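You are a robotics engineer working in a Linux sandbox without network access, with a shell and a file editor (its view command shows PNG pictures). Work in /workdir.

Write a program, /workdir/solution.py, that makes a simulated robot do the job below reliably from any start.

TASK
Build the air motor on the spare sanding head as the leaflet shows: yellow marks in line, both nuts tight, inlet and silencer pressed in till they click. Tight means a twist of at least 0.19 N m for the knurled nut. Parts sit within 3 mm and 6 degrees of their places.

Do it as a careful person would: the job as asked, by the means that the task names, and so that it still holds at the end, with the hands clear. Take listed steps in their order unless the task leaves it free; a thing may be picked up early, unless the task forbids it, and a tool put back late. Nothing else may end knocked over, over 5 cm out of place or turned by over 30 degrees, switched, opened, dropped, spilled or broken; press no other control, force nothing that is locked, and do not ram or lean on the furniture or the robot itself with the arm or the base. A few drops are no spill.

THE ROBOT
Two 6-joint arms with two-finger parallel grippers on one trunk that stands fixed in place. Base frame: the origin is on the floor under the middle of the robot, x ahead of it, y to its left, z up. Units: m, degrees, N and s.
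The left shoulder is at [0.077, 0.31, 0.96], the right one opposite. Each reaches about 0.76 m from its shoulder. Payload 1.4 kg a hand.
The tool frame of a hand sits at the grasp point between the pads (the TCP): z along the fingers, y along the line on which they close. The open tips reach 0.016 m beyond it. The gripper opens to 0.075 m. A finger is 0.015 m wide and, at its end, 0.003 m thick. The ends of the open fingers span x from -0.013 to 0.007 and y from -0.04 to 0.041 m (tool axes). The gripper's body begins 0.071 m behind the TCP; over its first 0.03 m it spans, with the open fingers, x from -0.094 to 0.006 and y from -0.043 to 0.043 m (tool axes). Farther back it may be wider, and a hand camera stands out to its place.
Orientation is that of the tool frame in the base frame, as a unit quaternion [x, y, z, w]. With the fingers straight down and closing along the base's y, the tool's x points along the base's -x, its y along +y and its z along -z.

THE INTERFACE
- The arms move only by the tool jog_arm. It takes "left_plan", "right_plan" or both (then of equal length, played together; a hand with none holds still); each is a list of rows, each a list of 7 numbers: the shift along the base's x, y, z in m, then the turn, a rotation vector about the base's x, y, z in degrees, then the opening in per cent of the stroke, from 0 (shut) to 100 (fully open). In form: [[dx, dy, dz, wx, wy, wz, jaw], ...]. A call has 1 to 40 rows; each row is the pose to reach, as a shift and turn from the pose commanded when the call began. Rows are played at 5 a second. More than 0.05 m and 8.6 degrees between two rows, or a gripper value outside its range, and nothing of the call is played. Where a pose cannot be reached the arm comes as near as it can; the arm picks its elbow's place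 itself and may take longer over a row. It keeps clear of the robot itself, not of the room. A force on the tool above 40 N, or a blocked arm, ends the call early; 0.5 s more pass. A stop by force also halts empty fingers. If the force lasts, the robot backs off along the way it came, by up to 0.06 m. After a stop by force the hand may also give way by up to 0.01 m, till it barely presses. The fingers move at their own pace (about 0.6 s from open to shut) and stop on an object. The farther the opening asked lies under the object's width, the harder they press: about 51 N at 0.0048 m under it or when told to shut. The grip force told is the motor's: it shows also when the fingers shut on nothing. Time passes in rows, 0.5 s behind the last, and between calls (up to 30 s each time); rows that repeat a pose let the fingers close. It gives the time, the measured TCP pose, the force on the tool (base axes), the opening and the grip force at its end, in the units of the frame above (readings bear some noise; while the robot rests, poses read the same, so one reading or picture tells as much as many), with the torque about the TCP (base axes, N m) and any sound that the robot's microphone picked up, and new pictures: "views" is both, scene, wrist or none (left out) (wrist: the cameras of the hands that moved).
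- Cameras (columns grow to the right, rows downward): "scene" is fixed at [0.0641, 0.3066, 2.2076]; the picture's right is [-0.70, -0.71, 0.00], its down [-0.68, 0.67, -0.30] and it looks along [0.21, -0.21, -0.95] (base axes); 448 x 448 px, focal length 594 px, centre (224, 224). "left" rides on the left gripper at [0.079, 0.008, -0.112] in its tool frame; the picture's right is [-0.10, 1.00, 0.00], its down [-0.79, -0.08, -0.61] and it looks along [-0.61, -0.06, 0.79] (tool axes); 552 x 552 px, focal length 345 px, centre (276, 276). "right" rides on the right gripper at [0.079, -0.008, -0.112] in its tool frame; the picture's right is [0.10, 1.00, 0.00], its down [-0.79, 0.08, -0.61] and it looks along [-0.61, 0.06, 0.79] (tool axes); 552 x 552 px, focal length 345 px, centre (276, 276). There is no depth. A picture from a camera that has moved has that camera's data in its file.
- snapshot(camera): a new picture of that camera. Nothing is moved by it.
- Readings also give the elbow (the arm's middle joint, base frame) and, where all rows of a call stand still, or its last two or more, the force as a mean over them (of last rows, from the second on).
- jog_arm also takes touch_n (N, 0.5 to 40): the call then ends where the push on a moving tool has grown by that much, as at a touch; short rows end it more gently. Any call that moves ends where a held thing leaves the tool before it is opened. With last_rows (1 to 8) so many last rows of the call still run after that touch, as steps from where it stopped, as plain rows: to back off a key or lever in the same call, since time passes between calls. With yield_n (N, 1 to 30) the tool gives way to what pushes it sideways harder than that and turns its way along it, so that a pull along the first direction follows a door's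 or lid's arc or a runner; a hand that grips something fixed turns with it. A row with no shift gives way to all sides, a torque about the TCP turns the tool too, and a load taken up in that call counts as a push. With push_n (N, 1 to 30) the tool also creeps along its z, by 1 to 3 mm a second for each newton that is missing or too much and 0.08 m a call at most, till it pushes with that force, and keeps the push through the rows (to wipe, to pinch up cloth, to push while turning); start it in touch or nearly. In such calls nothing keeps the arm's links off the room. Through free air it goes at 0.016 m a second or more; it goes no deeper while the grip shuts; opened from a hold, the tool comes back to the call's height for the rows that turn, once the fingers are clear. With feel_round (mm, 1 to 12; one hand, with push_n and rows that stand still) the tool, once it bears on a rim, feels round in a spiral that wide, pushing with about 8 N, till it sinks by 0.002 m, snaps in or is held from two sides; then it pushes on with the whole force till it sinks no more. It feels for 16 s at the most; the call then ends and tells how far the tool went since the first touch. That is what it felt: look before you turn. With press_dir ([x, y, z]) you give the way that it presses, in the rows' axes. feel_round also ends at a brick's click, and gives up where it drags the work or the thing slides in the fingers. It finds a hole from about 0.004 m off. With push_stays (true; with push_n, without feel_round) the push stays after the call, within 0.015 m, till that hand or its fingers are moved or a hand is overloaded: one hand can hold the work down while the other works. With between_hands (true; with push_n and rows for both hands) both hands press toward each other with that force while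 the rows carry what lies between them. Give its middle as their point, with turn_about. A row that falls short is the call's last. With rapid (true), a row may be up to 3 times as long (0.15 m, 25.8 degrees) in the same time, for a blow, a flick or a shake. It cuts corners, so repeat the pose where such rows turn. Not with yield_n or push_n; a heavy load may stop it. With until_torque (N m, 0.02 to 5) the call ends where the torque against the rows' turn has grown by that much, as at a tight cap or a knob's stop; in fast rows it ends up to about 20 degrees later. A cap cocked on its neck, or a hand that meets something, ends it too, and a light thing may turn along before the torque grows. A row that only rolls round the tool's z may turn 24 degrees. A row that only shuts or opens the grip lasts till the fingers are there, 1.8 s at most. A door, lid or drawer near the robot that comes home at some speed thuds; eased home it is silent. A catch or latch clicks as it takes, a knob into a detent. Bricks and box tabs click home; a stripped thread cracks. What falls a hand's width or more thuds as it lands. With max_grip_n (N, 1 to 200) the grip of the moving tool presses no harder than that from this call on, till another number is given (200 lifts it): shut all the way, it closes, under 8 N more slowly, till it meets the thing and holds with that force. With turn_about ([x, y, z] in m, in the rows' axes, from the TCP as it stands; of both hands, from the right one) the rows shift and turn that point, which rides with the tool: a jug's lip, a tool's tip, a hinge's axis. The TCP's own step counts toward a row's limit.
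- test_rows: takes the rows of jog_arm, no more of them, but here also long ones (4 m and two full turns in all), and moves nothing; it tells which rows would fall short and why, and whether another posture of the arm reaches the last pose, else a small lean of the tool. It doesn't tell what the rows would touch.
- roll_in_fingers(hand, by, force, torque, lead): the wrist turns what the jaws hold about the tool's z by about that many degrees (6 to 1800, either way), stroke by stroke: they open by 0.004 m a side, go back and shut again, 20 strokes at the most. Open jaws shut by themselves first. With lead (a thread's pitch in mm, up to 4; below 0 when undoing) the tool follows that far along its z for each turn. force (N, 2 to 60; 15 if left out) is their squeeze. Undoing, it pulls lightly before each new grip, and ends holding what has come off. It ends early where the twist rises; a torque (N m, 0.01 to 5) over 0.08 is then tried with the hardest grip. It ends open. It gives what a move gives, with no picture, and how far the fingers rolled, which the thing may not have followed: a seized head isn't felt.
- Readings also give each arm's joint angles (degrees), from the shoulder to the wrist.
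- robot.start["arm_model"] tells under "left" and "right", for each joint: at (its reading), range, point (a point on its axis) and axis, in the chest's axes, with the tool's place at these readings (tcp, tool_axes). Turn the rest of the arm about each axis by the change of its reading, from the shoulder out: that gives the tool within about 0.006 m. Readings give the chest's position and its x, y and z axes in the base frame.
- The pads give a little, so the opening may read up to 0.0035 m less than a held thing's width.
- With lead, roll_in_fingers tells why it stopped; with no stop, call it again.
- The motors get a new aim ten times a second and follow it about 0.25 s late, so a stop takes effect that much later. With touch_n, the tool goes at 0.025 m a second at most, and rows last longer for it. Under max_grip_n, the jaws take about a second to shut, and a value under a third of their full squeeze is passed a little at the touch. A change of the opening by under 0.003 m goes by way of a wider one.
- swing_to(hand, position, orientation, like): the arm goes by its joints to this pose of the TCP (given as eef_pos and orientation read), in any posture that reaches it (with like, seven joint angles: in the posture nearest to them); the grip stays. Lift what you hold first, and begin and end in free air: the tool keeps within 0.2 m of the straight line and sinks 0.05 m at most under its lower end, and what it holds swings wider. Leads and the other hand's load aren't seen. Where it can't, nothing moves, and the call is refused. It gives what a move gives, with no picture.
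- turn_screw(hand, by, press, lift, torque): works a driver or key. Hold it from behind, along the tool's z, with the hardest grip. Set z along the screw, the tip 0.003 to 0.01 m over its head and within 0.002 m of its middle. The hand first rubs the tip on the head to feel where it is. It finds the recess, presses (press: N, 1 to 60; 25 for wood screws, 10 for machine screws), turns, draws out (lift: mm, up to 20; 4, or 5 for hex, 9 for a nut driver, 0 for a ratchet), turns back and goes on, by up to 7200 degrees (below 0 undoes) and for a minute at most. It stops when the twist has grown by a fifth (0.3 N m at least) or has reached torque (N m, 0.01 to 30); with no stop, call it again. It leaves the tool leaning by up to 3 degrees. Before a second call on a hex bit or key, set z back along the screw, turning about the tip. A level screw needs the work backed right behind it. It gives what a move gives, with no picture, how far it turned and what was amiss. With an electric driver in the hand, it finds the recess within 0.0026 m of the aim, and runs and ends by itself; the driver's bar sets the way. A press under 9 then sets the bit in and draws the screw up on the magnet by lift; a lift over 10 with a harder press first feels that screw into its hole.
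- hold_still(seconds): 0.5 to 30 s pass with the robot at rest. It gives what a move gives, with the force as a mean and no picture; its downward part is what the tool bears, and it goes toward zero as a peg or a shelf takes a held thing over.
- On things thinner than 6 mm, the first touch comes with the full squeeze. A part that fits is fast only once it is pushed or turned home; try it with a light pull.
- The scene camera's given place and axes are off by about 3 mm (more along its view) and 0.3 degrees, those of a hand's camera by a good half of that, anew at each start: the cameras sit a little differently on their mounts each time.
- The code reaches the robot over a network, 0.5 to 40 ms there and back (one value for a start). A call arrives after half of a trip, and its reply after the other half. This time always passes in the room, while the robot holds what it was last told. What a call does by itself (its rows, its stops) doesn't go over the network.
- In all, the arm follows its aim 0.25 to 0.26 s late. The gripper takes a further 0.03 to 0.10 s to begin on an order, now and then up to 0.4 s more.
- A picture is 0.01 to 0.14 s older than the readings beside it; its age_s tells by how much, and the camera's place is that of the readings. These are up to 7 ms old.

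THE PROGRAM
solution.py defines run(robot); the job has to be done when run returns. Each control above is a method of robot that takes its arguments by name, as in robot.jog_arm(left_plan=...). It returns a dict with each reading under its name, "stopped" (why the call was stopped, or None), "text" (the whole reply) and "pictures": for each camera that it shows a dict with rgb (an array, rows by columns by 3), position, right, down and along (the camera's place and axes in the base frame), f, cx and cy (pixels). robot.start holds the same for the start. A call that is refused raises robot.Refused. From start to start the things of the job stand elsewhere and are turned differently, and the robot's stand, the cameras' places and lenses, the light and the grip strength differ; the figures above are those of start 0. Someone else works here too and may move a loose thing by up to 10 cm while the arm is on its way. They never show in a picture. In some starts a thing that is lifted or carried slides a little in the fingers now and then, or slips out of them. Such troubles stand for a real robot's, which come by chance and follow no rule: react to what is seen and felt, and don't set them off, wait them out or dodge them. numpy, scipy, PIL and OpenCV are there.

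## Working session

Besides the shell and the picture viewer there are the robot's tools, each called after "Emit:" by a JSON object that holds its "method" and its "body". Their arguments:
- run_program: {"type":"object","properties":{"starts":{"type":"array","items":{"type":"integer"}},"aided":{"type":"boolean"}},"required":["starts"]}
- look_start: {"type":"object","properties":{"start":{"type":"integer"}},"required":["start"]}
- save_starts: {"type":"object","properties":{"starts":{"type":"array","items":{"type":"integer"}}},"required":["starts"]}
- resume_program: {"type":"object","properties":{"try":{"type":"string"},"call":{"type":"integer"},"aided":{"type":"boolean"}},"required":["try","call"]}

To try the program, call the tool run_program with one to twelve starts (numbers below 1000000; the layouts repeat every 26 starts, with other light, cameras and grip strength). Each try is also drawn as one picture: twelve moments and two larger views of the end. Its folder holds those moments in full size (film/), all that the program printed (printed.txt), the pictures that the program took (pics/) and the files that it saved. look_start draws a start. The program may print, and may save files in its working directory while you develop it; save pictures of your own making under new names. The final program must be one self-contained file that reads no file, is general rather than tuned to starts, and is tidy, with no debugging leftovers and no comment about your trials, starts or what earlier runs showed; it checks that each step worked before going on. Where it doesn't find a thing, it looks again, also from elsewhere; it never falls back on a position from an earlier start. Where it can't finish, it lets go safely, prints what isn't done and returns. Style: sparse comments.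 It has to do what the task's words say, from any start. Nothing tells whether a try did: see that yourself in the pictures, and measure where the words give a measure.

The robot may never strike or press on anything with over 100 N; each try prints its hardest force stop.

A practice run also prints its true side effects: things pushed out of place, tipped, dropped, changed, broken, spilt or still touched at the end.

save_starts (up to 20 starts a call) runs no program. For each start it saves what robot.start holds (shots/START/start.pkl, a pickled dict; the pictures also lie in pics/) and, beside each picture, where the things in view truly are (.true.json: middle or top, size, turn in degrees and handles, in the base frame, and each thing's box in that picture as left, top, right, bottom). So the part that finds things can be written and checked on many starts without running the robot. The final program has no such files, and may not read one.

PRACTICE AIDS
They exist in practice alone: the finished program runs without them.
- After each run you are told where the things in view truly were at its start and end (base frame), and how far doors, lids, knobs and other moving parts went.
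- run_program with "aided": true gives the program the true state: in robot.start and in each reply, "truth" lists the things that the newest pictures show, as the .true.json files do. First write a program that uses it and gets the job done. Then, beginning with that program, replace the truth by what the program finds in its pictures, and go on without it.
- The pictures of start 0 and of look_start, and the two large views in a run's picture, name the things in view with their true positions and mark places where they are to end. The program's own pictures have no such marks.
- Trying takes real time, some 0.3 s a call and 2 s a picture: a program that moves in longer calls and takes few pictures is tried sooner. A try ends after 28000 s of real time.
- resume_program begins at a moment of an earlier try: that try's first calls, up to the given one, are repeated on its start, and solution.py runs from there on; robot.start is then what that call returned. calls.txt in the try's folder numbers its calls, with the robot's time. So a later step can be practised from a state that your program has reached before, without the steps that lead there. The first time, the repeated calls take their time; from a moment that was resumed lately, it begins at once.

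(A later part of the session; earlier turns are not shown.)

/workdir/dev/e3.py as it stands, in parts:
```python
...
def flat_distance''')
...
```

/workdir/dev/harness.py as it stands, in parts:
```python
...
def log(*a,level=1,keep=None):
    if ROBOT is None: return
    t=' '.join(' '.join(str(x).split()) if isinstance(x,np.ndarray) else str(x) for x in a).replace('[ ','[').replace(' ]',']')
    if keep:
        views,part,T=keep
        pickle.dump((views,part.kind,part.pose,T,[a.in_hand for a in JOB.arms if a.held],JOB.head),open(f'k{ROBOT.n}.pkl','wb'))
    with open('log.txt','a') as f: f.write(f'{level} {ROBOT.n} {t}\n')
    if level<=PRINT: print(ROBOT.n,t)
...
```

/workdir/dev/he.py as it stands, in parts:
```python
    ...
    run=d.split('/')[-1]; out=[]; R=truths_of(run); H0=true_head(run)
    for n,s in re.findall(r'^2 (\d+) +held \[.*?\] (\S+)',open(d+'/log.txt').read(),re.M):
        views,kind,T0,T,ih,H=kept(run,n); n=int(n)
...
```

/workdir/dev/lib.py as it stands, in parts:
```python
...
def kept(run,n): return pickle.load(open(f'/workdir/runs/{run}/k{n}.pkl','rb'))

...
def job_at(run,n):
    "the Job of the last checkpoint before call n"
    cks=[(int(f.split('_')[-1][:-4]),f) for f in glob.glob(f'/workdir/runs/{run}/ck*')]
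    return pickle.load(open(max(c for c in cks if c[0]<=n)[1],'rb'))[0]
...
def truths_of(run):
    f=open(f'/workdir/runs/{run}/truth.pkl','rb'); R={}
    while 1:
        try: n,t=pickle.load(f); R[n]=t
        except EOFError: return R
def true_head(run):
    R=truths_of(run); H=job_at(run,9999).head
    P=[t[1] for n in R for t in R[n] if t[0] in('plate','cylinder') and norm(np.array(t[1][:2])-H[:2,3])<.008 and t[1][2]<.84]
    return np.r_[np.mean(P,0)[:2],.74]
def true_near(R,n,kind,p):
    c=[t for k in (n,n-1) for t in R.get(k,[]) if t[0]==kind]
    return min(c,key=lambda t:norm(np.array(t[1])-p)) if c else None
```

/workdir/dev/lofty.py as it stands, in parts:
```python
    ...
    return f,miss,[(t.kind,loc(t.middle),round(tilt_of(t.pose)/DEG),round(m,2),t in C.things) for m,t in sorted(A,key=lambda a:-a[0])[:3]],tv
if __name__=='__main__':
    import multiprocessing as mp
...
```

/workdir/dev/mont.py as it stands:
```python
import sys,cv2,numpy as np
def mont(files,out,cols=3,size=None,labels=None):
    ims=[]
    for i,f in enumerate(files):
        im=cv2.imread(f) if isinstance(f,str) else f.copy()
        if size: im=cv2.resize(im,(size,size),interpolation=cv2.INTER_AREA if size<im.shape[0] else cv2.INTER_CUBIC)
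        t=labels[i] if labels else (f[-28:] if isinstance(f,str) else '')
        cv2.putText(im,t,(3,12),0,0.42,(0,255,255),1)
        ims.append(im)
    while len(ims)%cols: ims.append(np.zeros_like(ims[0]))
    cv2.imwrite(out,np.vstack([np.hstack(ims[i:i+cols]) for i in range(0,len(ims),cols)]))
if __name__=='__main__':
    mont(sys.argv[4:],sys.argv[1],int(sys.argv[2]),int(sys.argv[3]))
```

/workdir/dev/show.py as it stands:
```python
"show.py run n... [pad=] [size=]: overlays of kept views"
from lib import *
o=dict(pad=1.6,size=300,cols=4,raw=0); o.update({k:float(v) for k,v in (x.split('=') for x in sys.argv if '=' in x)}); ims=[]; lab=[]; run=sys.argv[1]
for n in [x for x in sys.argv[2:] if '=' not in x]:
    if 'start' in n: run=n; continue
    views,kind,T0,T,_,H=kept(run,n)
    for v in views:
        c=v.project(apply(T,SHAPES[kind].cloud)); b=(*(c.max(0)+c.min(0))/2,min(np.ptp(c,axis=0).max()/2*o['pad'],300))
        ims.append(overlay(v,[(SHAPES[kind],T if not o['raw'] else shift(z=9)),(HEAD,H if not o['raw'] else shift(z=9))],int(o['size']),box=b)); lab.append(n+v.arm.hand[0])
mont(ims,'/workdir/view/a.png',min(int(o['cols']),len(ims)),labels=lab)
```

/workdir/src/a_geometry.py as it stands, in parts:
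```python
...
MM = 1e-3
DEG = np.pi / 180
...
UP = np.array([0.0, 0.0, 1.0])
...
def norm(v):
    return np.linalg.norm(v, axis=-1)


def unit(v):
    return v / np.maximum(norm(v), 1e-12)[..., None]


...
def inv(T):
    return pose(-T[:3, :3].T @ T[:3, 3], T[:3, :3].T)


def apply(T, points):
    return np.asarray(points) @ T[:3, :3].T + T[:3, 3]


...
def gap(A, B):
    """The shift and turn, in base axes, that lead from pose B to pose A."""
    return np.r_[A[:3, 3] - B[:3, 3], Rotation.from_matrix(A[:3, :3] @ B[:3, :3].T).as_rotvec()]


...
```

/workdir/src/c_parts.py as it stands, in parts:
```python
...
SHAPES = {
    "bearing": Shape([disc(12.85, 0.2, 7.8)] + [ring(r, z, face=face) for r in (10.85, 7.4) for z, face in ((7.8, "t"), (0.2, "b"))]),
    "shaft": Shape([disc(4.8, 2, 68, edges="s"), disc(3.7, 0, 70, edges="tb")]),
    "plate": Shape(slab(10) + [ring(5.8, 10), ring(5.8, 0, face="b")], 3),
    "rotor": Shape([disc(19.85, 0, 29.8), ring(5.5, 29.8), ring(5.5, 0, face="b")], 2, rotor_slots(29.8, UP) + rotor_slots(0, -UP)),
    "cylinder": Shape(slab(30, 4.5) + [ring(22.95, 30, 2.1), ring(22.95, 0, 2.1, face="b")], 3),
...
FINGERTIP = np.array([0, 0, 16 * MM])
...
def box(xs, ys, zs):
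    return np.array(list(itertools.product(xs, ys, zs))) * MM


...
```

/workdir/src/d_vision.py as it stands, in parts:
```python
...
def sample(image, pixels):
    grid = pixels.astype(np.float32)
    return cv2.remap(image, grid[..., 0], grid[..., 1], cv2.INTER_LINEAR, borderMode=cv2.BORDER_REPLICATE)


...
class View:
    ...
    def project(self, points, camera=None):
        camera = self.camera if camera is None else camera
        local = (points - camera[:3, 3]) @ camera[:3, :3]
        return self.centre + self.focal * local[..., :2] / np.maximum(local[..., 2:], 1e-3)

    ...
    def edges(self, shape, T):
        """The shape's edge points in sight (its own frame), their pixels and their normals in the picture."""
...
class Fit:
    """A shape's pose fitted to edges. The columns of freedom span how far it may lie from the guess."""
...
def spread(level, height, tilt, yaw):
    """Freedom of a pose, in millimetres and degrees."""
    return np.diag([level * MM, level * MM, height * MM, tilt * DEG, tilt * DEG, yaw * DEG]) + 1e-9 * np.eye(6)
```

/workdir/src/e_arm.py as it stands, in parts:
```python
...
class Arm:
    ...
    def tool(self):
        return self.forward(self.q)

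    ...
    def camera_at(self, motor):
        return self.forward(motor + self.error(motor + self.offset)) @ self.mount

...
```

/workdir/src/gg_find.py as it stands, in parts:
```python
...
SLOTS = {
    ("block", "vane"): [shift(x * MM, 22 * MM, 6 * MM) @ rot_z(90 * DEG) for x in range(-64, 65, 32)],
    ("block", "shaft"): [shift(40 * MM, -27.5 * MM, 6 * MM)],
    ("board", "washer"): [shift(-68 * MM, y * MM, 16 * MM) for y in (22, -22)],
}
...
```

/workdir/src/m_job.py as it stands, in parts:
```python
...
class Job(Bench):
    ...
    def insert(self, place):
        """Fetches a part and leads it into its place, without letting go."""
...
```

```bash
cd /workdir/dev; cat > /tmp/t.py <<'EOF'
import sys; sys.path.insert(0,'/workdir/dev')
from lib import *
import re
for d in sorted(glob.glob('/workdir/runs/035*')):
    run=d.split('/')[-1]; R=truths_of(run); H0=true_head(run); L=open(d+'/log.txt').read()
    for b in L.split('FETCH washer')[1:4]:
        if '0.756]' not in b[:30] and '0.757]' not in b[:30]: continue
        rel=re.findall(r'^2 (\d+) +relocate washer',b,re.M)[:3]; h=re.findall(r'^2 (\d+) +held',b,re.M)
        if not h: continue
        views,kind,T0,T,ih,H=kept(run,h[0]); own=min(views,key=lambda v:norm(v.tool[:3,3]-T[:3,3]))
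        t=true_near(R,int(h[0]),kind,T[:3,3]); true=apply(inv(own.tool)@H,np.array(t[1])-H0-.9*MM*UP); up=own.tool[2,:3]
        s_=unit(true-own.mount[:3,3]); s_=unit(s_-up*(s_@up)); o=[]
        for n in rel:
            (v,),_,A,B,_,_=kept(run,n); bd=[T for s,T in v.screens if s is SHAPES['board']][0]
            sl=min([bd@s for s in SLOTS['board','washer']],key=lambda S:flat_distance(S,B))
            f=Fit([v],SHAPES['board'],bd,spread(5,5,.5,4)); w=v.tool[:3,:3]@s_
            o.append(f"{(B[:3,3]-sl[:3,3])@w/MM:.1f}/{np.sqrt(w@f.covariance[:3,:3]@w)/MM:.1f}")
        e=lambda X:((true-apply(inv(v.tool),X[:3,3]))@np.c_[s_,up]/MM).round(1)
        print(run[9:],round(np.arcsin(-own.tool[2,0])/DEG),'est',e(B),'slot',e(sl),'off-slot/sd',*o,'in hand',((true-FINGERTIP)/MM).round(1))
EOF
python3 /tmp/t.py
```

```text
48 45 est [-3.1  1.1] slot [-2.   1.3] off-slot/sd 1.0/0.5 2.3/0.6 1.2/0.5 in hand [ 4.7  0.1 -3.9]
48 45 est [2.3 1.3] slot [1.8 1.5] off-slot/sd -0.4/0.3 0.9/0.4 -0.4/0.3 in hand [ 1.6 -0.3  0. ]
53 35 est [ 0.8 -1.6] slot [ 0.8 -1.7] off-slot/sd 2.2/0.4 0.8/0.4 0.0/0.4 in hand [ 1.6 -0.2  0.1]
53 25 est [-1.  -1.4] slot [-1.3 -1.3] off-slot/sd -1.1/0.2 0.4/0.2 -0.3/0.2 in hand [ 3.1 -0.7 -1.8]
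56 45 est [-2.1 -0.1] slot [-2.1 -0.2] off-slot/sd 1.5/0.4 0.0/0.5 -0.0/0.4 in hand [ 5.1 -0.4 -1.5]
56 45 est [-1.2  1.5] slot [-1.8  1.7] off-slot/sd 1.2/0.3 -0.2/0.4 -0.6/0.4 in hand [ 2.3 -0.3  0.5]
58 21 est [-2.2  1.2] slot [-1.4  1. ] off-slot/sd 1.5/0.4 1.1/0.4 0.8/0.3 in hand [ 3.3 -0.2 -2.5]
58 1 est [0.4 0.2] slot [0.1 0.3] off-slot/sd -0.6/0.2 0.5/0.3 -0.2/0.3 in hand [ 0.1 -0.  -2.1]
66 45 est [0.1 1. ] slot [0.8 0.9] off-slot/sd -0.4/0.4 1.7/0.6 0.7/0.5 in hand [ 1.2 -0.1  0.2]
70 -10 est [-0.8  1. ] slot [-0.2  1.1] off-slot/sd 0.5/0.1 1.0/0.1 0.5/0.1 in hand [-0.7 -0.1 -2.7]
70 -11 est [-0.1  0.2] slot [-0.1  0.3] off-slot/sd 0.4/0.1 0.7/0.1 0.0/0.1 in hand [-0.6  0.4 -2.5]
73 30 est [0.1 0.1] slot [0.1 0.3] off-slot/sd 0.7/0.3 -0.2/0.3 0.0/0.4 in hand [ 1.8 -0.4 -1.2]
73 19 est [-3.1 -1.6] slot [-3.2 -1.4] off-slot/sd -0.2/0.2 0.4/0.2 -0.2/0.2 in hand [ 3.2  0.2 -2.2]
75 25 est [-0.2 -0.1] slot [-0.4  0.4] off-slot/sd 0.5/0.3 -0.2/0.3 in hand [ 2.3 -0.3 -0.2]
75 15 est [-0.9  1.3] slot [-1.3  1.8] off-slot/sd 0.2/0.3 -0.2/0.2 -0.4/0.3 in hand [ 0.4 -0.2 -3. ]
76 44 est [-3.  0.] slot [-2.3  0.1] off-slot/sd 1.6/0.4 1.2/0.5 0.7/0.5 in hand [ 5.8  0.1 -2.5]
77 30 est [-4.2  0.8] slot [-2.6  0.5] off-slot/sd 3.0/0.5 1.4/0.5 1.6/0.6 in hand [ 4.9 -0.8 -3.4]
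80 45 est [-3.3 -0.6] slot [-4.  -0.8] off-slot/sd 2.4/0.3 0.1/0.3 -0.7/0.3 in hand [ 3.8  0.  -1.9]
80 40 est [ 0.1 -0. ] slot [-0.7  0.1] off-slot/sd -1.9/0.3 -0.3/0.4 -0.8/0.4 in hand [ 3.5  0.2 -1.4]
```

```bash
cd /workdir/dev; for a in "56 9" "58 9" "70 9" "73 9" "77 9" "76 8" "80 6"; do set -- $a; echo == $1; ./st 035_start$1 $2 | grep -v camera | sed -n '2,/TROUBLE/p' | head -12;  ./st 035_start$1 $2 | grep FETCH | sed -n 2p; done
```

```text
== 56
375 FETCH vane [.62 .298 .747] left 1.73 pitch 45
377 relocate vane [-.9 2.4 0 -1.6 -.6 -.2] .17 48
379 relocate vane [.2 2.2 1.6 0 0 -.3] .51 41
379 pick miss [3. 11.5 18.7] [6.2 -12.7 4.]
381 relocate vane [0 .8 .4 0 0 -.4] .51 41
381 pick miss [3.3 6.1 16.2] [6.2 -12.8 3.6]
382 pick miss [-.9 2.4 12.6] [6.2 -12.6 3.9]
383 pick miss [-2. .2 12.2] [6. -12.6 3.9]
384 pick miss [.5 1. 13.1] [6.1 -12.7 4.]
385 pick miss [.4 -.8 13.8] [6. -12.7 3.9]
386 width .0 43.4
388 TROUBLE the fingers missed the vane
429 FETCH vane [.626 .302 .746] left 1.73 pitch 45
== 58
297 FETCH vane [.578 .308 .746] left 1.76 pitch 40
299 relocate vane [3.6 1.2 .1 1.1 2.5 .2] .86 41
301 relocate vane [2.7 1.2 .1 -.2 1.7 -.1] .52 44
301 pick miss [-4.6 2. 5.9] [-.1 -1.2 -.2]
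303 relocate vane [.2 .4 .8 0 0 .2] .66 42
303 pick miss [3.1 1.8 6.2] [-.2 -6.4 -.2]
304 pick miss [1.2 .7 2.7] [0 -6.2 -.4]
305 pick miss [.1 -.2 2.] [-.1 -6.3 -.4]
306 width .4 40.4
308 TROUBLE the fingers missed the vane
349 FETCH vane [.581 .31 .746] left 1.76 pitch 40
== 70
300 FETCH vane [.551 .323 .747] left 1.8 pitch 30
302 relocate vane [3.1 0 .1 .9 2.1 .9] .82 41
304 relocate vane [3.4 .1 .1 0 2.5 .1] .39 44
304 pick miss [-5.4 3.8 5.2] [-.9 -2.4 -.6]
306 relocate vane [2.2 .6 2. 0 .1 .3] .52 44
306 pick miss [7.8 -.2 3.6] [-2. -4.7 -.7]
307 pick miss [3.3 -.7 .2] [-1.9 -4.6 -1.]
308 pick miss [2. -.9 1.1] [-1.8 -4.8 -1.2]
309 width .0 34.4
311 TROUBLE the fingers missed the vane
352 FETCH vane [.552 .323 .746] left 1.8 pitch 30
== 73
303 FETCH vane [.619 .28 .747] left 1.15 pitch 45
305 relocate vane [3.3 2.1 .1 -.4 2.5 0] .54 41
307 relocate vane [.1 2.6 0 -1.3 0 -.1] .24 42
307 pick miss [-15.2 -2.8 8.1] [.2 -5. .2]
309 relocate vane [0 2.7 0 0 0 -.1] .28 40
309 TROUBLE the vane is not where it was
350 FETCH vane [.619 .281 .746] left 1.11 pitch 45
== 77
348 FETCH vane [.611 .329 .747] left 1.71 pitch 50
350 relocate vane [0 0 0 0 0 0] .0 45
350 TROUBLE the vane is not where it was
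391 FETCH vane [.617 .331 .746] left 1.63 pitch 45
== 76
276 FETCH vane [.556 .476 .746] left 1.8 pitch 30
278 relocate vane [1.1 .6 0 .5 .9 1.2] .9 41
280 relocate vane [-.1 .8 0 .1 -.1 .5] .49 41
280 pick miss [-2.3 4.1 .8] [.4 -1.5 .6]
282 relocate vane [1.6 .6 0 .4 1.3 -.6] .38 39
282 pick miss [-2.5 -.3 3.4] [.3 -3.5 -.5]
283 pick miss [7.7 -.9 3.4] [.8 -7.8 -1.5]
284 pick miss [6.4 -1.8 1.3] [.7 -7.9 -1.4]
285 pick miss [4.6 .9 .9] [.9 -7.9 -1.5]
286 pick miss [4. -1.1 -1.1] [.4 -7.8 -1.5]
287 width .0 39.5
289 TROUBLE the fingers missed the vane
330 FETCH vane [.555 .476 .746] left 1.8 pitch 30
== 80
249 FETCH vane [.565 .271 .745] left 1.41 pitch 45
251 relocate vane [-1.2 2.1 0 -1.8 -1. .2] .38 38
253 relocate vane [.1 1.6 0 -.7 0 .1] .15 39
253 pick miss [.8 -.7 -1.3] [.4 -.1 -.1]
254 width .0 45.9
256 TROUBLE the fingers missed the vane
297 FETCH vane [.589 .274 .746] left 1.52 pitch 45
```

```bash
cd /workdir/dev; ./st 035_start80 5 | grep -v camera | head -14; python3 - <<'EOF'
from lib import *
R=truths_of('035_start80'); last=None
for n in R:
    for t in R[n]:
        if t[0]=='block' and (last is None or norm(np.array(t[1])-last)>.0015): print(n,t); last=np.array(t[1])
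EOF
./st 035_start42 5 | grep -E "engage|inspect|rotor|mate|FETCH"; ./st 035_start42 6 | grep -v camera | head -32
```

```text
218 STEP 5 291 None
218 FETCH vane [.532 .268 .745] left 1.24 pitch 50
220 relocate vane [1.2 .5 .1 .8 .8 -.4] .79 37
222 relocate vane [.4 .2 0 0 .2 -1.1] .72 39
222 pick miss [2.5 -1.9 -.1] [.3 .2 -1.4]
224 relocate vane [.5 -.3 0 .1 .3 .3] .69 40
224 pick miss [1.1 .5 .7] [.4 .3 .3]
225 width 9.8 32.4
231 held [-2.2 -.6 3.2 .5 -2.7 -.4] .98 47
231 mate [-.3 .1 .1 .1 -.3 2.2] .74 342
231 engage [-3.4 1.9 -9.4 .4 2.8 2.3]
235 held [2.8 .5 -6.3 .6 .8 .3] .79 88
235 mate [-.2 .2 .1 .1 0 -3.7] .72 299
235 engage [6.9 -1.1 -.3 -.2 -1.1 -3.]
4 ('block', [0.599, 0.254, 0.754], [0.74, 0.768], -84.0)
250 ('block', [0.591, 0.253, 0.754], [0.74, 0.768], -85.0)
198 FETCH vane [.517 .326 .746] left 1.24 pitch 50
211 mate [-.5 0 .2 0 -.2 3.] .75 356
211 engage [-.6 -1.3 -8.9 -1.3 4.3 3.2]
215 mate [-.2 .2 0 .1 -.1 -.4] .72 322
215 engage [.7 -.2 1.4 -.2 -.1 -.2]
219 mate [.1 .1 .1 0 0 0] .73 316
219 engage [.7 .2 1.7 -.2 -.1 .1]
223 mate [-.1 0 -.1 0 0 0] .66 323
223 engage [.8 -.9 1.9 -.6 -.4 .4]
227 mate [0 -.1 -.1 .1 -.1 .5] .75 314
227 engage [1.1 .3 1.6 .5 -.9 .2]
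231 mate [-.1 .1 0 .1 0 -.4] .73 322
231 engage [.8 -2.2 1.7 -.4 .1 -.5]
235 mate [.1 .1 .1 0 0 .2] .69 313
235 engage [-1.3 -.5 1.6 -1.3 5.4 .1]
239 mate [.2 0 0 .2 -.1 .5] .63 327
239 engage [5. -2.8 2. -.9 -1.2 1.]
243 mate [.2 .1 -.1 .1 0 .1] .69 306
243 engage [10.6 .8 .3 1.8 -6.1 -.3]
247 mate [-.7 .4 0 -.1 -.1 3.4] .76 307
247 engage [.5 -1.2 11.6 -.2 -.9 3.2]
247 turn rotor -78 -88
255 inspect [.1 -.2 .7 .4 .3 .3] .89 22
257 mate [-.5 -.5 0 0 -.1 5.3] .63 326
257 rotor -82 [.02 0 .01 .01 .98] [.12 .02 .01 .02 .02]
257 FETCH vane [.552 .325 .746] left 1.38 pitch 45
257 STEP 6 476 None
257 FETCH vane [.552 .325 .746] left 1.38 pitch 45
259 relocate vane [.8 .6 0 .2 .5 0] .77 38
261 relocate vane [.6 .1 0 -.1 .4 .2] .66 40
261 pick miss [1. 2.1 .7] [.3 .4 .1]
263 relocate vane [.3 -.1 0 -.2 .2 .3] .71 40
263 pick miss [1.7 .7 .8] [0 -.1 .7]
264 width 9.9 28.1
269 held [-2.2 -.1 2.7 0 -2.2 0] .74 72
269 mate [-.2 .3 .1 0 -.1 -.9] .67 356
269 engage [-1.4 -1. -6.6 -.6 1.9 -.7]
273 held [-2.7 0 3.4 -.3 -3.1 .3] .72 65
273 mate [.1 .2 0 -.1 .1 .7] .63 320
273 engage [-2.1 -2.2 2.9 -1.3 2.6 .8]
274 slide [.4 -1.9 1.7 -.2 -.5 -.2] 0
274 turn rotor -82 -84
277 held [.1 -.1 -.3 0 .3 -.1] .83 61
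282 inspect [.2 -.1 5.1 .2 .6 .1] .29 38
284 mate [-.7 0 .2 -.1 -.1 13.] .54 299
284 rotor -153 [1. .01 0 0 .89] [.44 .06 .01 0 .84]
284 TROUBLE the vane is not in its slot
290 mate [-.3 0 0 -.1 -.1 -.8] .62 195
290 rotor -154 [.78 .07 0 0 1.] [.41 .01 .01 .02 .78]
325 STOCK missing ['vane'] [('silencer', .78, 90)]
375 STOCK missing [] [('silencer', .83, 90), ('vane', 1.01, 90)]
375 TROUBLE no grasp takes the vane to its place
377 mate [-.1 0 0 -.1 0 -.1] .63 193
377 rotor -154 [.78 .08 0 0 1.] [.44 .02 .01 .01 .78]
412 STOCK missing ['vane'] [('silencer', .81, 90)]
462 STOCK missing [] [('silencer', .85, 90), ('vane', 1.02, 90)]
462 TROUBLE no grasp takes the vane to its place
464 mate [0 .1 0 -.1 0 -5.3] .6 194
```

```bash
cd /workdir/dev; cat > he2.py <<'EOF'
"he2.py RUN kind [refit]: table of held estimates against the truth"
from lib import *
import re
def cases(pref,want):
  for d in sorted(glob.glob(f'/workdir/runs/{pref}*')):
    run=d.split('/')[-1]; R=truths_of(run); H0=true_head(run)
    for n,s in re.findall(r'^2 (\d+) +held \[.*?\] (\S+)',open(d+'/log.txt').read(),re.M):
        k=kept(run,n); views,kind,T0,T,ih,H=k; n=int(n)
        if want not in(kind,'all'): continue
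        own=min(views,key=lambda v:norm(v.tool[:3,3]-T[:3,3])); p=apply(inv(H)@T,SHAPES[kind].height/2*UP)+H0
        t=true_near(R,n,kind,p)
        if t is None or norm(t[1]-p)>.03: continue
        yield run,n,float(s),k,own,apply(H,np.array(t[1])-H0)
def err(k,own,true,T):
    s_=unit((T[:3,3]-own.camera[:3,3])*[1,1,0]); e=(true-apply(T,SHAPES[k[1]].height/2*UP))/MM
    return np.array([e@s_,e@np.cross(UP,s_),e[2]])
if __name__=='__main__':
    E=collections.defaultdict(list)
    for run,n,s,k,own,true in cases(sys.argv[1],sys.argv[2]):
        e=err(k,own,true,k[3]); E[k[1]].append(e)
        if norm(e)>2.6 and k[1]!='washer': print(run[9:],n,k[1],s,e.round(1),[len(v.edges(SHAPES[k[1]],k[3])[0]) for v in k[0]])
    for kind,e in E.items(): print(kind,len(e),np.median(e,0).round(1),np.std(e,0).round(1))
EOF
python3 he2.py 035 all
```

```text
42 211 vane 0.76 [-3.4  0.2  0.1] [46, 24]
42 215 vane 0.71 [-3.  -0.1  0.4] [46, 19]
42 219 vane 0.66 [-4.3 -0.5  0.6] [43, 19]
42 223 vane 0.66 [-5.2 -0.4  0.8] [38, 19]
42 227 vane 0.64 [-4.1 -0.5  0.7] [38, 19]
42 231 vane 0.69 [-5.1 -0.6  0.8] [38, 20]
42 235 vane 0.67 [-6.  -0.6  0.7] [38, 19]
42 239 vane 0.79 [-5.4  0.   1.1] [38, 0]
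42 269 vane 0.74 [-4.8 -0.3  1.4] [45, 26]
42 273 vane 0.72 [-8.5 -0.3  1.9] [34, 31]
42 277 vane 0.83 [-8.4 -0.   1.8] [34, 27]
48 103 shaft 0.81 [0.7 0.2 4.3] [56, 55]
48 107 shaft 0.75 [ 0.2 -0.1  5. ] [46, 50]
48 455 vane 0.77 [-0.5  0.1 -2.6] [43, 36]
77 292 vane 0.69 [-6.4 -1.3  2.4] [47, 18]
77 1099 inlet 0.65 [-1.4 -0.2  2.9] [46, 68]
77 1118 silencer 0.64 [0.4 0.1 4.6] [64, 53]
80 138 plate 0.53 [-3.4  5.7 -0.5] [160, 113]
80 141 plate 0.58 [-2.8  5.  -0.1] [159, 113]
80 145 plate 0.52 [-4.3  4.6 -0.5] [158, 113]
80 205 cylinder 0.55 [2.  2.9 1.2] [205, 148]
80 210 cylinder 0.51 [-1.9  5.3 -1. ] [205, 150]
80 231 vane 0.98 [-5.9 -0.3  0.7] [46, 6]
80 318 vane 0.73 [-0.2 -0.3 -2.7] [47, 39]
80 322 vane 0.68 [-4.1 -0.3 -3. ] [22, 6]
80 413 vane 0.69 [-3.7 -0.1 -0.3] [46, 16]
80 461 plate 0.55 [-3.4  5.8 -0.3] [157, 114]
80 464 plate 0.52 [-3.7  5.  -0.8] [158, 114]
80 518 cover 0.47 [-3.7  6.8  0. ] [230, 175]
80 521 cover 0.5 [-5.4  3.5 -0.6] [231, 174]
80 754 nut 0.74 [ 2.7  0.3 -1.1] [39, 73]
bearing 60 [-0.  -0.2 -0.5] [0.5 0.4 0.9]
shaft 24 [ 0.2  0.  -0.3] [0.4 0.4 1.5]
plate 47 [-0.   0.1 -0.4] [1.2 1.7 0.3]
rotor 27 [-0.1 -0.  -0.5] [0.3 0.5 0.3]
cylinder 24 [ 0.2  0.2 -0.7] [0.7 1.2 0.5]
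vane 209 [ 0.1 -0.2 -0.1] [1.5 0.5 0.8]
cover 22 [-0.   0.1 -0.4] [1.5 1.6 0.4]
washer 51 [-0.6 -0.3  0.3] [1.9 0.4 0.7]
nut 24 [ 0.1 -0.2 -0.6] [0.7 0.4 0.2]
inlet 8 [-0.5 -0.2  0.7] [0.7 0.2 0.8]
silencer 8 [-0.6 -0.1  0.8] [0.6 0.2 1.3]
```

```bash
cd /workdir/dev; python3 show.py 035_start42 269 273 035_start80 138 035_start77 292 pad=2 size=250;  ./st 035_start80 2 | grep camera;  ./st 035_start42 6 | grep camera | head -4
```

```text
(no output)
```

View /workdir/view/a.png

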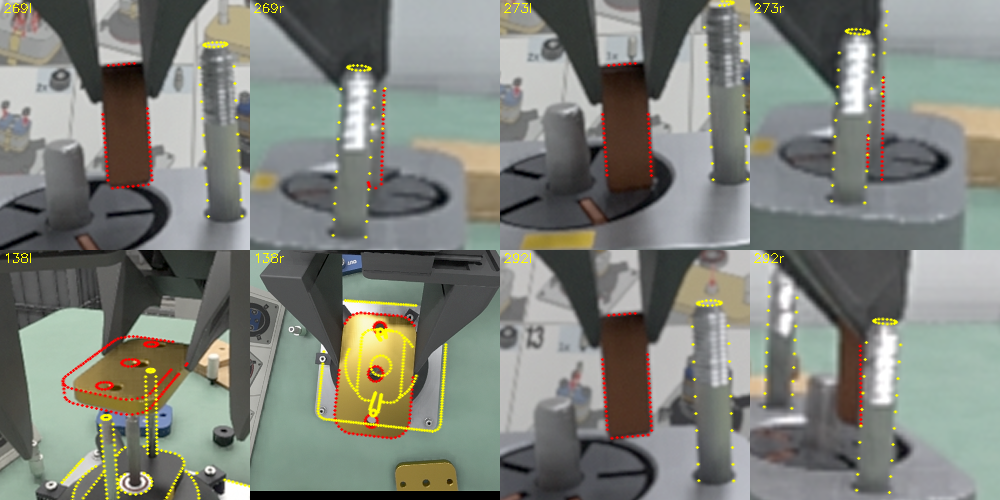

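```bash
cd /workdir/dev; cat ../src/f_head.py; ./st 035_start80 2 3 | grep camera; python3 - <<'EOF'
import re,glob,numpy as np
for d in sorted(glob.glob('/workdir/runs/035*')):
    o=[]
    for h in 'lr':
        X=np.array([[*map(float,a.split()),float(s),float(m)] for a,s,m in re.findall(rf'camera {h} \[(.*?)\] (\S+) \d+ (\d)',open(d+'/log.txt').read())])
        r=np.linalg.norm(X[:,:3],axis=1); o.append(f"{h} n{len(X)} shift {np.percentile(r,[50,90,100]).round(1)} sup {np.percentile(X[:,6],[0,10,50]).round(2)}")
    print(d[-2:],*o)
EOF
```

```text
# ---------------------------------------------------------------- the head as a landmark

def dark_spots(view, radii=(2.5, 3.5, 5)):
    """Pixels that are dark inside a bright ring, the clearest first."""
    grey = view.tones.mean(2)
    best = np.zeros_like(grey)
    for r in radii:
        soft = cv2.GaussianBlur(grey, (0, 0), r / 6)
        around = [cv2.warpAffine(soft, np.array([[1, 0, r * np.cos(a)], [0, 1, r * np.sin(a)]]), soft.shape[::-1],
                                 borderMode=cv2.BORDER_REPLICATE) for a in np.arange(8) * np.pi / 4]
        best = np.maximum(best, np.partition(around, 1, axis=0)[1] - soft)
    rows, columns = np.nonzero((best == cv2.dilate(best, np.ones((9, 9)))) & (best > 0.8) & view.clear)
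    order = np.argsort(-best[rows, columns])
    return np.column_stack([columns, rows])[order].astype(float)


def screw_marks(view, head, reach=3.0):
    """The screw sockets of the head that show near where they are expected: (point, pixel) each."""
    margin = int(reach * 4)
    ticks = np.arange(-15 - margin, 16 + margin) * 0.25 * MM
    patch = np.stack([*np.meshgrid(ticks, ticks), np.zeros((len(ticks), len(ticks)))], -1)
    radius = norm(patch[margin:-margin, margin:-margin])
    template = np.clip(radius / (1.4 * MM) - 1, 0, 1).astype(np.float32)
    inside = (radius < 3.8 * MM).astype(np.float32)
    rim = 4 * MM * np.array([[1, 0, 0], [-1, 0, 0], [0, 1, 0], [0, -1, 0]])
    eye, marks = apply(inv(head), view.camera[:3, 3]), []
    for screw in SCREWS:
        if not view.shows(apply(head, screw + rim)).all() or HEAD.hides(eye, screw + rim, 0).any():
            continue
        flat = sample(view.tones, view.project(apply(head, screw + patch))).mean(2)
        match = np.nan_to_num(cv2.matchTemplate(flat, template, cv2.TM_CCOEFF_NORMED, mask=inside), posinf=0, neginf=0)
        v, u = np.unravel_index(match.argmax(), match.shape)
        if match[v, u] > 0.7 and 0 < min(u, v) and max(u, v) < 2 * margin:
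            du, dv = ((a - c) / (2 * min(a + c - 2 * b, -1e-6)) for a, b, c in (match[v, u - 1:u + 2], match[v - 1:v + 2, u]))
            marks.append((screw, view.project(apply(head, screw + 0.25 * MM * np.array([u + du - margin, v + dv - margin, 0])))))
    return marks


def head_from_marks(view, head, marks):
    points, pixels = (np.array(column) for column in zip(*marks))
    freedom, x, guess = spread(40, 20, 4, 4), np.zeros(6), head
    for _ in range(4):
        J = pixel_jacobian(view, apply(head, points), head[:3, 3]).reshape(-1, 6) @ freedom
        error = (pixels - view.project(apply(head, points))).ravel()
        x = x + np.linalg.solve(J.T @ J + np.eye(6), J.T @ error - x)
        head = nudged(guess, freedom @ x)
    return head


def follow_head(view, head):
    """Fits the head where it shows within a few millimetres of the given pose."""
    marks = screw_marks(view, head, 4)
    if len(marks) < 3:
        return None
    fit = Fit([view], HEAD, head_from_marks(view, head, marks), spread(5, 5, 2, 2), (4, 3), marks=marks)
    marks = screw_marks(view, fit.pose, 1.5)
    fit = Fit([view], HEAD, fit.pose, spread(5, 5, 2, 2), (2, 1.5), marks=marks)
    return fit if len(marks) >= 3 and fit.support > 0.7 else None


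def recognise_head(view, rough):
    """Finds the pattern of the seven screws within some centimetres of the rough pose."""
    spots = dark_spots(view)
    spots = spots[norm(view.on_level(spots, TABLE_Z + 0.03) - rough[:3, 3]) < 0.19][:50]
    if len(spots) < 3:
        return None
    guesses = []
    for i, j in itertools.combinations(range(len(SCREWS)), 2):
        a, b = (view.on_level(spots, TABLE_Z + SCREWS[k, 2])[:, :2] @ [1, 1j] for k in (i, j))
        first, second = SCREWS[[i, j], :2] @ [1, 1j]
        ratio = (b[None] - a[:, None]) / (second - first)
        for m, n in zip(*np.nonzero((np.abs(np.abs(ratio) - 1) < 0.12) & (np.abs(np.angle(ratio)) < 30 * DEG))):
            places = a[m] + ratio[m, n] * (SCREWS[:, :2] @ [1, 1j] - first)
            misses = norm(view.project(np.column_stack([places.real, places.imag, TABLE_Z + SCREWS[:, 2]]))[:, None] - spots)
            middle = places[:4].mean()
            guess = shift(middle.real, middle.imag, TABLE_Z) @ rot_z(np.angle(ratio[m, n]))
            if flat_distance(guess, rough) < 0.06:
                guesses.append((np.exp(-(misses.min(1) / 7) ** 2).sum(), guess, misses))
    for _, guess, misses in sorted(guesses, key=lambda g: -g[0])[:8]:
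        head = head_from_marks(view, guess, [(s, spots[m.argmin()]) for s, m in zip(SCREWS, misses) if m.min() < 9])
        fit = follow_head(view, head)
        if fit:
            return fit
    return None
137 camera l [.5 -.1 .8 -.1 0 0] .91 360 6
138 camera r [1.6 .5 .5 0 -.2 0] .47 108 0
140 camera l [.5 -.2 .5 -.1 0 0] .9 336 6
141 camera r [1.5 .5 .8 .1 -.2 0] .54 117 0
144 camera l [.5 -.1 .6 -.1 0 0] .88 347 6
145 camera r [1.8 -.3 .4 0 -.2 -.1] .44 141 0
154 camera l [.6 0 .3 0 0 0] .88 340 6
155 camera r [4.6 -.1 -.6 0 -.2 -.1] .64 285 0
42 l n38 shift [0.9 1.3 1.6] sup [0.7  0.73 0.8 ] r n33 shift [1.  1.4 1.5] sup [0.78 0.81 0.84]
48 l n67 shift [1.2 1.8 2.5] sup [0.61 0.77 0.86] r n66 shift [0.9 2.  2.4] sup [0.68 0.83 0.88]
53 l n75 shift [1.  1.5 1.9] sup [0.74 0.8  0.85] r n73 shift [0.6 1.2 1.7] sup [0.77 0.83 0.87]
56 l n52 shift [0.7 1.3 2.2] sup [0.8  0.85 0.9 ] r n51 shift [0.7 1.7 2.5] sup [0.6  0.69 0.75]
58 l n70 shift [0.9 1.6 2. ] sup [0.74 0.79 0.89] r n69 shift [0.9 1.5 2.4] sup [0.82 0.84 0.87]
66 l n59 shift [1.  2.1 3. ] sup [0.74 0.8  0.87] r n59 shift [1.1 1.8 2.3] sup [0.71 0.82 0.86]
70 l n88 shift [1.  1.6 1.9] sup [0.82 0.86 0.9 ] r n87 shift [0.7 1.1 1.8] sup [0.81 0.85 0.9 ]
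73 l n85 shift [0.8 1.3 2.6] sup [0.65 0.8  0.88] r n74 shift [1.  1.7 2.2] sup [0.69 0.78 0.84]
75 l n75 shift [1.4 2.5 2.8] sup [0.82 0.84 0.9 ] r n74 shift [1.  1.4 1.9] sup [0.74 0.82 0.88]
76 l n68 shift [0.8 1.1 1.4] sup [0.7  0.79 0.9 ] r n67 shift [1.  1.5 2.2] sup [0.71 0.77 0.84]
77 l n83 shift [0.9 1.7 2.3] sup [0.67 0.71 0.82] r n82 shift [0.7 1.3 2.4] sup [0.63 0.78 0.84]
80 l n81 shift [0.8 1.6 2.7] sup [0.55 0.74 0.85] r n80 shift [1.1 2.4 5.3] sup [0.41 0.52 0.77]
```

```bash
cd /workdir/dev; python3 - <<'EOF'
from lib import *
for d in sorted(glob.glob('/workdir/runs/03[25]*')):
    run=d.split('/')[-1]; J=job_at(run,9999); o=[]
    for a in J.arms:
        r=np.array([gap(a.camera_at(m)@s,J.head) for m,s,_ in a.sightings])
        o.append(f"{a.hand[0]} n{len(a.sightings)} res {np.percentile(norm(r[:,:3])/MM,[50,100]).round(1)} |x| {norm(a.errors):.1f} f{int(a.seen_mount is not None)}")
    print(run[9:],*o)
J=job_at('035_start80',9999); a=J.arms[1]; print(a.errors.round(1)); print(np.array([np.r_[m/DEG,gap(a.camera_at(m)@s,J.head)/U] for m,s,_ in a.sightings]).round(1))
for n in (138,155,518): print((kept('035_start80',n)[0][1].motor/DEG).round())
EOF
```

```text
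52 l n9 res [0.6 2.2] |x| 3.5 f1 r n11 res [ 1.1 28.7] |x| 3.8 f1
54 l n10 res [ 1.4 12.9] |x| 2.7 f1 r n10 res [1.8 2.2] |x| 5.0 f1
57 l n11 res [0.9 2.5] |x| 3.5 f1 r n13 res [1.2 3.2] |x| 3.7 f1
59 l n10 res [0.9 1.8] |x| 3.0 f1 r n13 res [0.8 1.5] |x| 5.1 f1
60 l n10 res [1.  1.4] |x| 4.9 f1 r n12 res [1.  1.7] |x| 2.8 f1
61 l n10 res [1.1 1.6] |x| 2.4 f1 r n13 res [0.7 1.8] |x| 3.0 f1
62 l n12 res [1.  1.7] |x| 4.2 f1 r n11 res [1.1 4.5] |x| 5.3 f1
63 l n11 res [1.3 4.8] |x| 3.6 f1 r n13 res [0.8 1.3] |x| 5.3 f1
64 l n11 res [0.9 1.9] |x| 3.4 f1 r n13 res [0.7 1.2] |x| 3.5 f1
65 l n12 res [0.8 1.9] |x| 3.1 f1 r n13 res [0.6 1.4] |x| 2.4 f1
67 l n10 res [0.5 1.7] |x| 2.3 f1 r n12 res [0.9 1.7] |x| 3.4 f1
71 l n13 res [0.6 1.6] |x| 2.8 f1 r n12 res [1.  1.7] |x| 5.1 f1
42 l n11 res [0.9 2.1] |x| 3.5 f1 r n11 res [0.6 1.5] |x| 4.7 f1
48 l n9 res [0.9 3.3] |x| 2.9 f1 r n11 res [0.8 2.4] |x| 4.2 f1
53 l n11 res [1.1 1.6] |x| 3.2 f1 r n11 res [0.9 2.5] |x| 4.3 f1
56 l n12 res [1.1 2. ] |x| 2.8 f1 r n12 res [0.9 3.5] |x| 3.7 f1
58 l n11 res [0.9 1.6] |x| 3.2 f1 r n12 res [1.  1.5] |x| 5.4 f1
66 l n10 res [1.5 5.4] |x| 3.5 f1 r n12 res [1.5 5. ] |x| 4.4 f1
70 l n10 res [0.6 1. ] |x| 4.3 f1 r n13 res [0.9 1.1] |x| 3.9 f1
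73 l n10 res [0.7 2. ] |x| 2.4 f1 r n13 res [0.9 1.5] |x| 2.5 f1
75 l n10 res [1.9 2.9] |x| 3.9 f1 r n12 res [1.  2.4] |x| 3.8 f1
76 l n13 res [1.1 1.8] |x| 3.1 f1 r n11 res [1.1 1.6] |x| 4.4 f1
77 l n10 res [1.2 1.6] |x| 1.8 f1 r n13 res [0.8 1.2] |x| 2.8 f1
80 l n9 res [0.8 1.4] |x| 2.4 f1 r n11 res [1.6 4.5] |x| 4.4 f1
[-0.1  0.6 -1.6 -1.7  0.1  0.3  0.   1.  -0.3 -0.8 -1.4  0.  -0.9  0.1 -0.5 -1.4 -0.3 -1.3  0.1  0.2  2.1  0.8  0. ]
[[ -6.5  -0.  109.2  79.2  -1.1   7.   -1.1  -0.3  -0.3  -0.    0.4  -0.1]
 [ -4.7  16.1  79.5  64.1   1.8   4.   -2.8  -2.2   2.7  -0.1   0.3   0.3]
 [ 27.7  29.8  56.9  78.7  -1.9  -7.8   0.5  -0.5   1.5  -0.   -0.1   0.1]
 [ 11.8  29.8  76.8  62.4  19.1 -98.1   0.4  -0.9  -0.1  -0.1   0.1   0. ]
 [ 39.9  40.2  55.1  78.1 -21.  -94.8   1.1  -0.3   1.1  -0.1  -0.1  -0. ]
 [ 42.9  25.8  83.3  56.1 -26.5 -75.4   0.2  -0.1  -1.3   0.1  -0.1  -0. ]
 [ 37.9  14.1 101.8  39.  -13.8   0.7  -0.9  -0.6  -0.6   0.1   0.   -0. ]
 [ 25.3  31.6  67.8  66.2   4.7  12.7  -0.6   1.5   0.9   0.1  -0.    0.1]
 [ 17.9  14.2 101.9  41.1  18.   52.5  -1.   -0.4  -1.3  -0.    0.2  -0. ]
 [ 45.7  38.4  63.1  73.9 -22.3  78.5   0.3   1.7   0.1   0.1  -0.2   0. ]
 [ 13.6  41.6  58.3  78.1  22.5 100.    0.5  -0.1   0.   -0.1   0.   -0. ]]
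[  11.   61.   38.   77.   35. -104.]
[  11.   64.   35.   78.   33. -104.]
[  12.   62.   38.   78.   35. -106.]
```

```bash
cd /workdir/dev; cat > /tmp/t.py <<'EOF'
import sys; sys.path.insert(0,'/workdir/dev')
from he2 import *
D=collections.defaultdict(lambda:[[],[]])
for run,n,s,k,own,true in cases('035','vane'):
    views,kind,T0,T,ih,H=k
    if norm(err(k,own,true,T))>1.5: continue
    for v in views:
        if v is own: continue
        _,p,nr=v.edges(SHAPES['vane'],T)
        if len(p)<20: continue
        t=sample(v.tones,(p-1.5*nr)[None])[0]; D[run][0]+=list(2*np.log(t[:,0]/t[:,1]))
        t=sample(v.tones,v.project(apply(H,box((-2,0,2),(-36,),range(114,130,2))))[None])[0]; D[run][1]+=list(2*np.log(t[:,0]/t[:,1]))
for r,(a,b) in D.items(): print(r[9:],np.percentile(a,[10,25,50]).round(2),np.percentile(b,[50,95]).round(2))
EOF
python3 /tmp/t.py
```

```text
42 [-0.01  0.1   0.26] [-0.08 -0.07]
48 [0.09 0.18 0.22] [-0.12 -0.1 ]
53 [0.33 0.38 0.43] [-0.11 -0.04]
56 [0.27 0.31 0.35] [-0.08 -0.06]
58 [0.35 0.39 0.43] [-0.06 -0.04]
66 [0.32 0.36 0.39] [-0.09 -0.07]
70 [0.38 0.4  0.44] [-0.04  0.01]
73 [0.19 0.27 0.33] [-0.06 -0.03]
75 [0.26 0.29 0.35] [-0.08 -0.06]
76 [0.36 0.41 0.46] [-0.05  0.01]
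77 [0.32 0.4  0.44] [-0.05 -0.02]
80 [0.26 0.31 0.38] [-0.09 -0.07]
```

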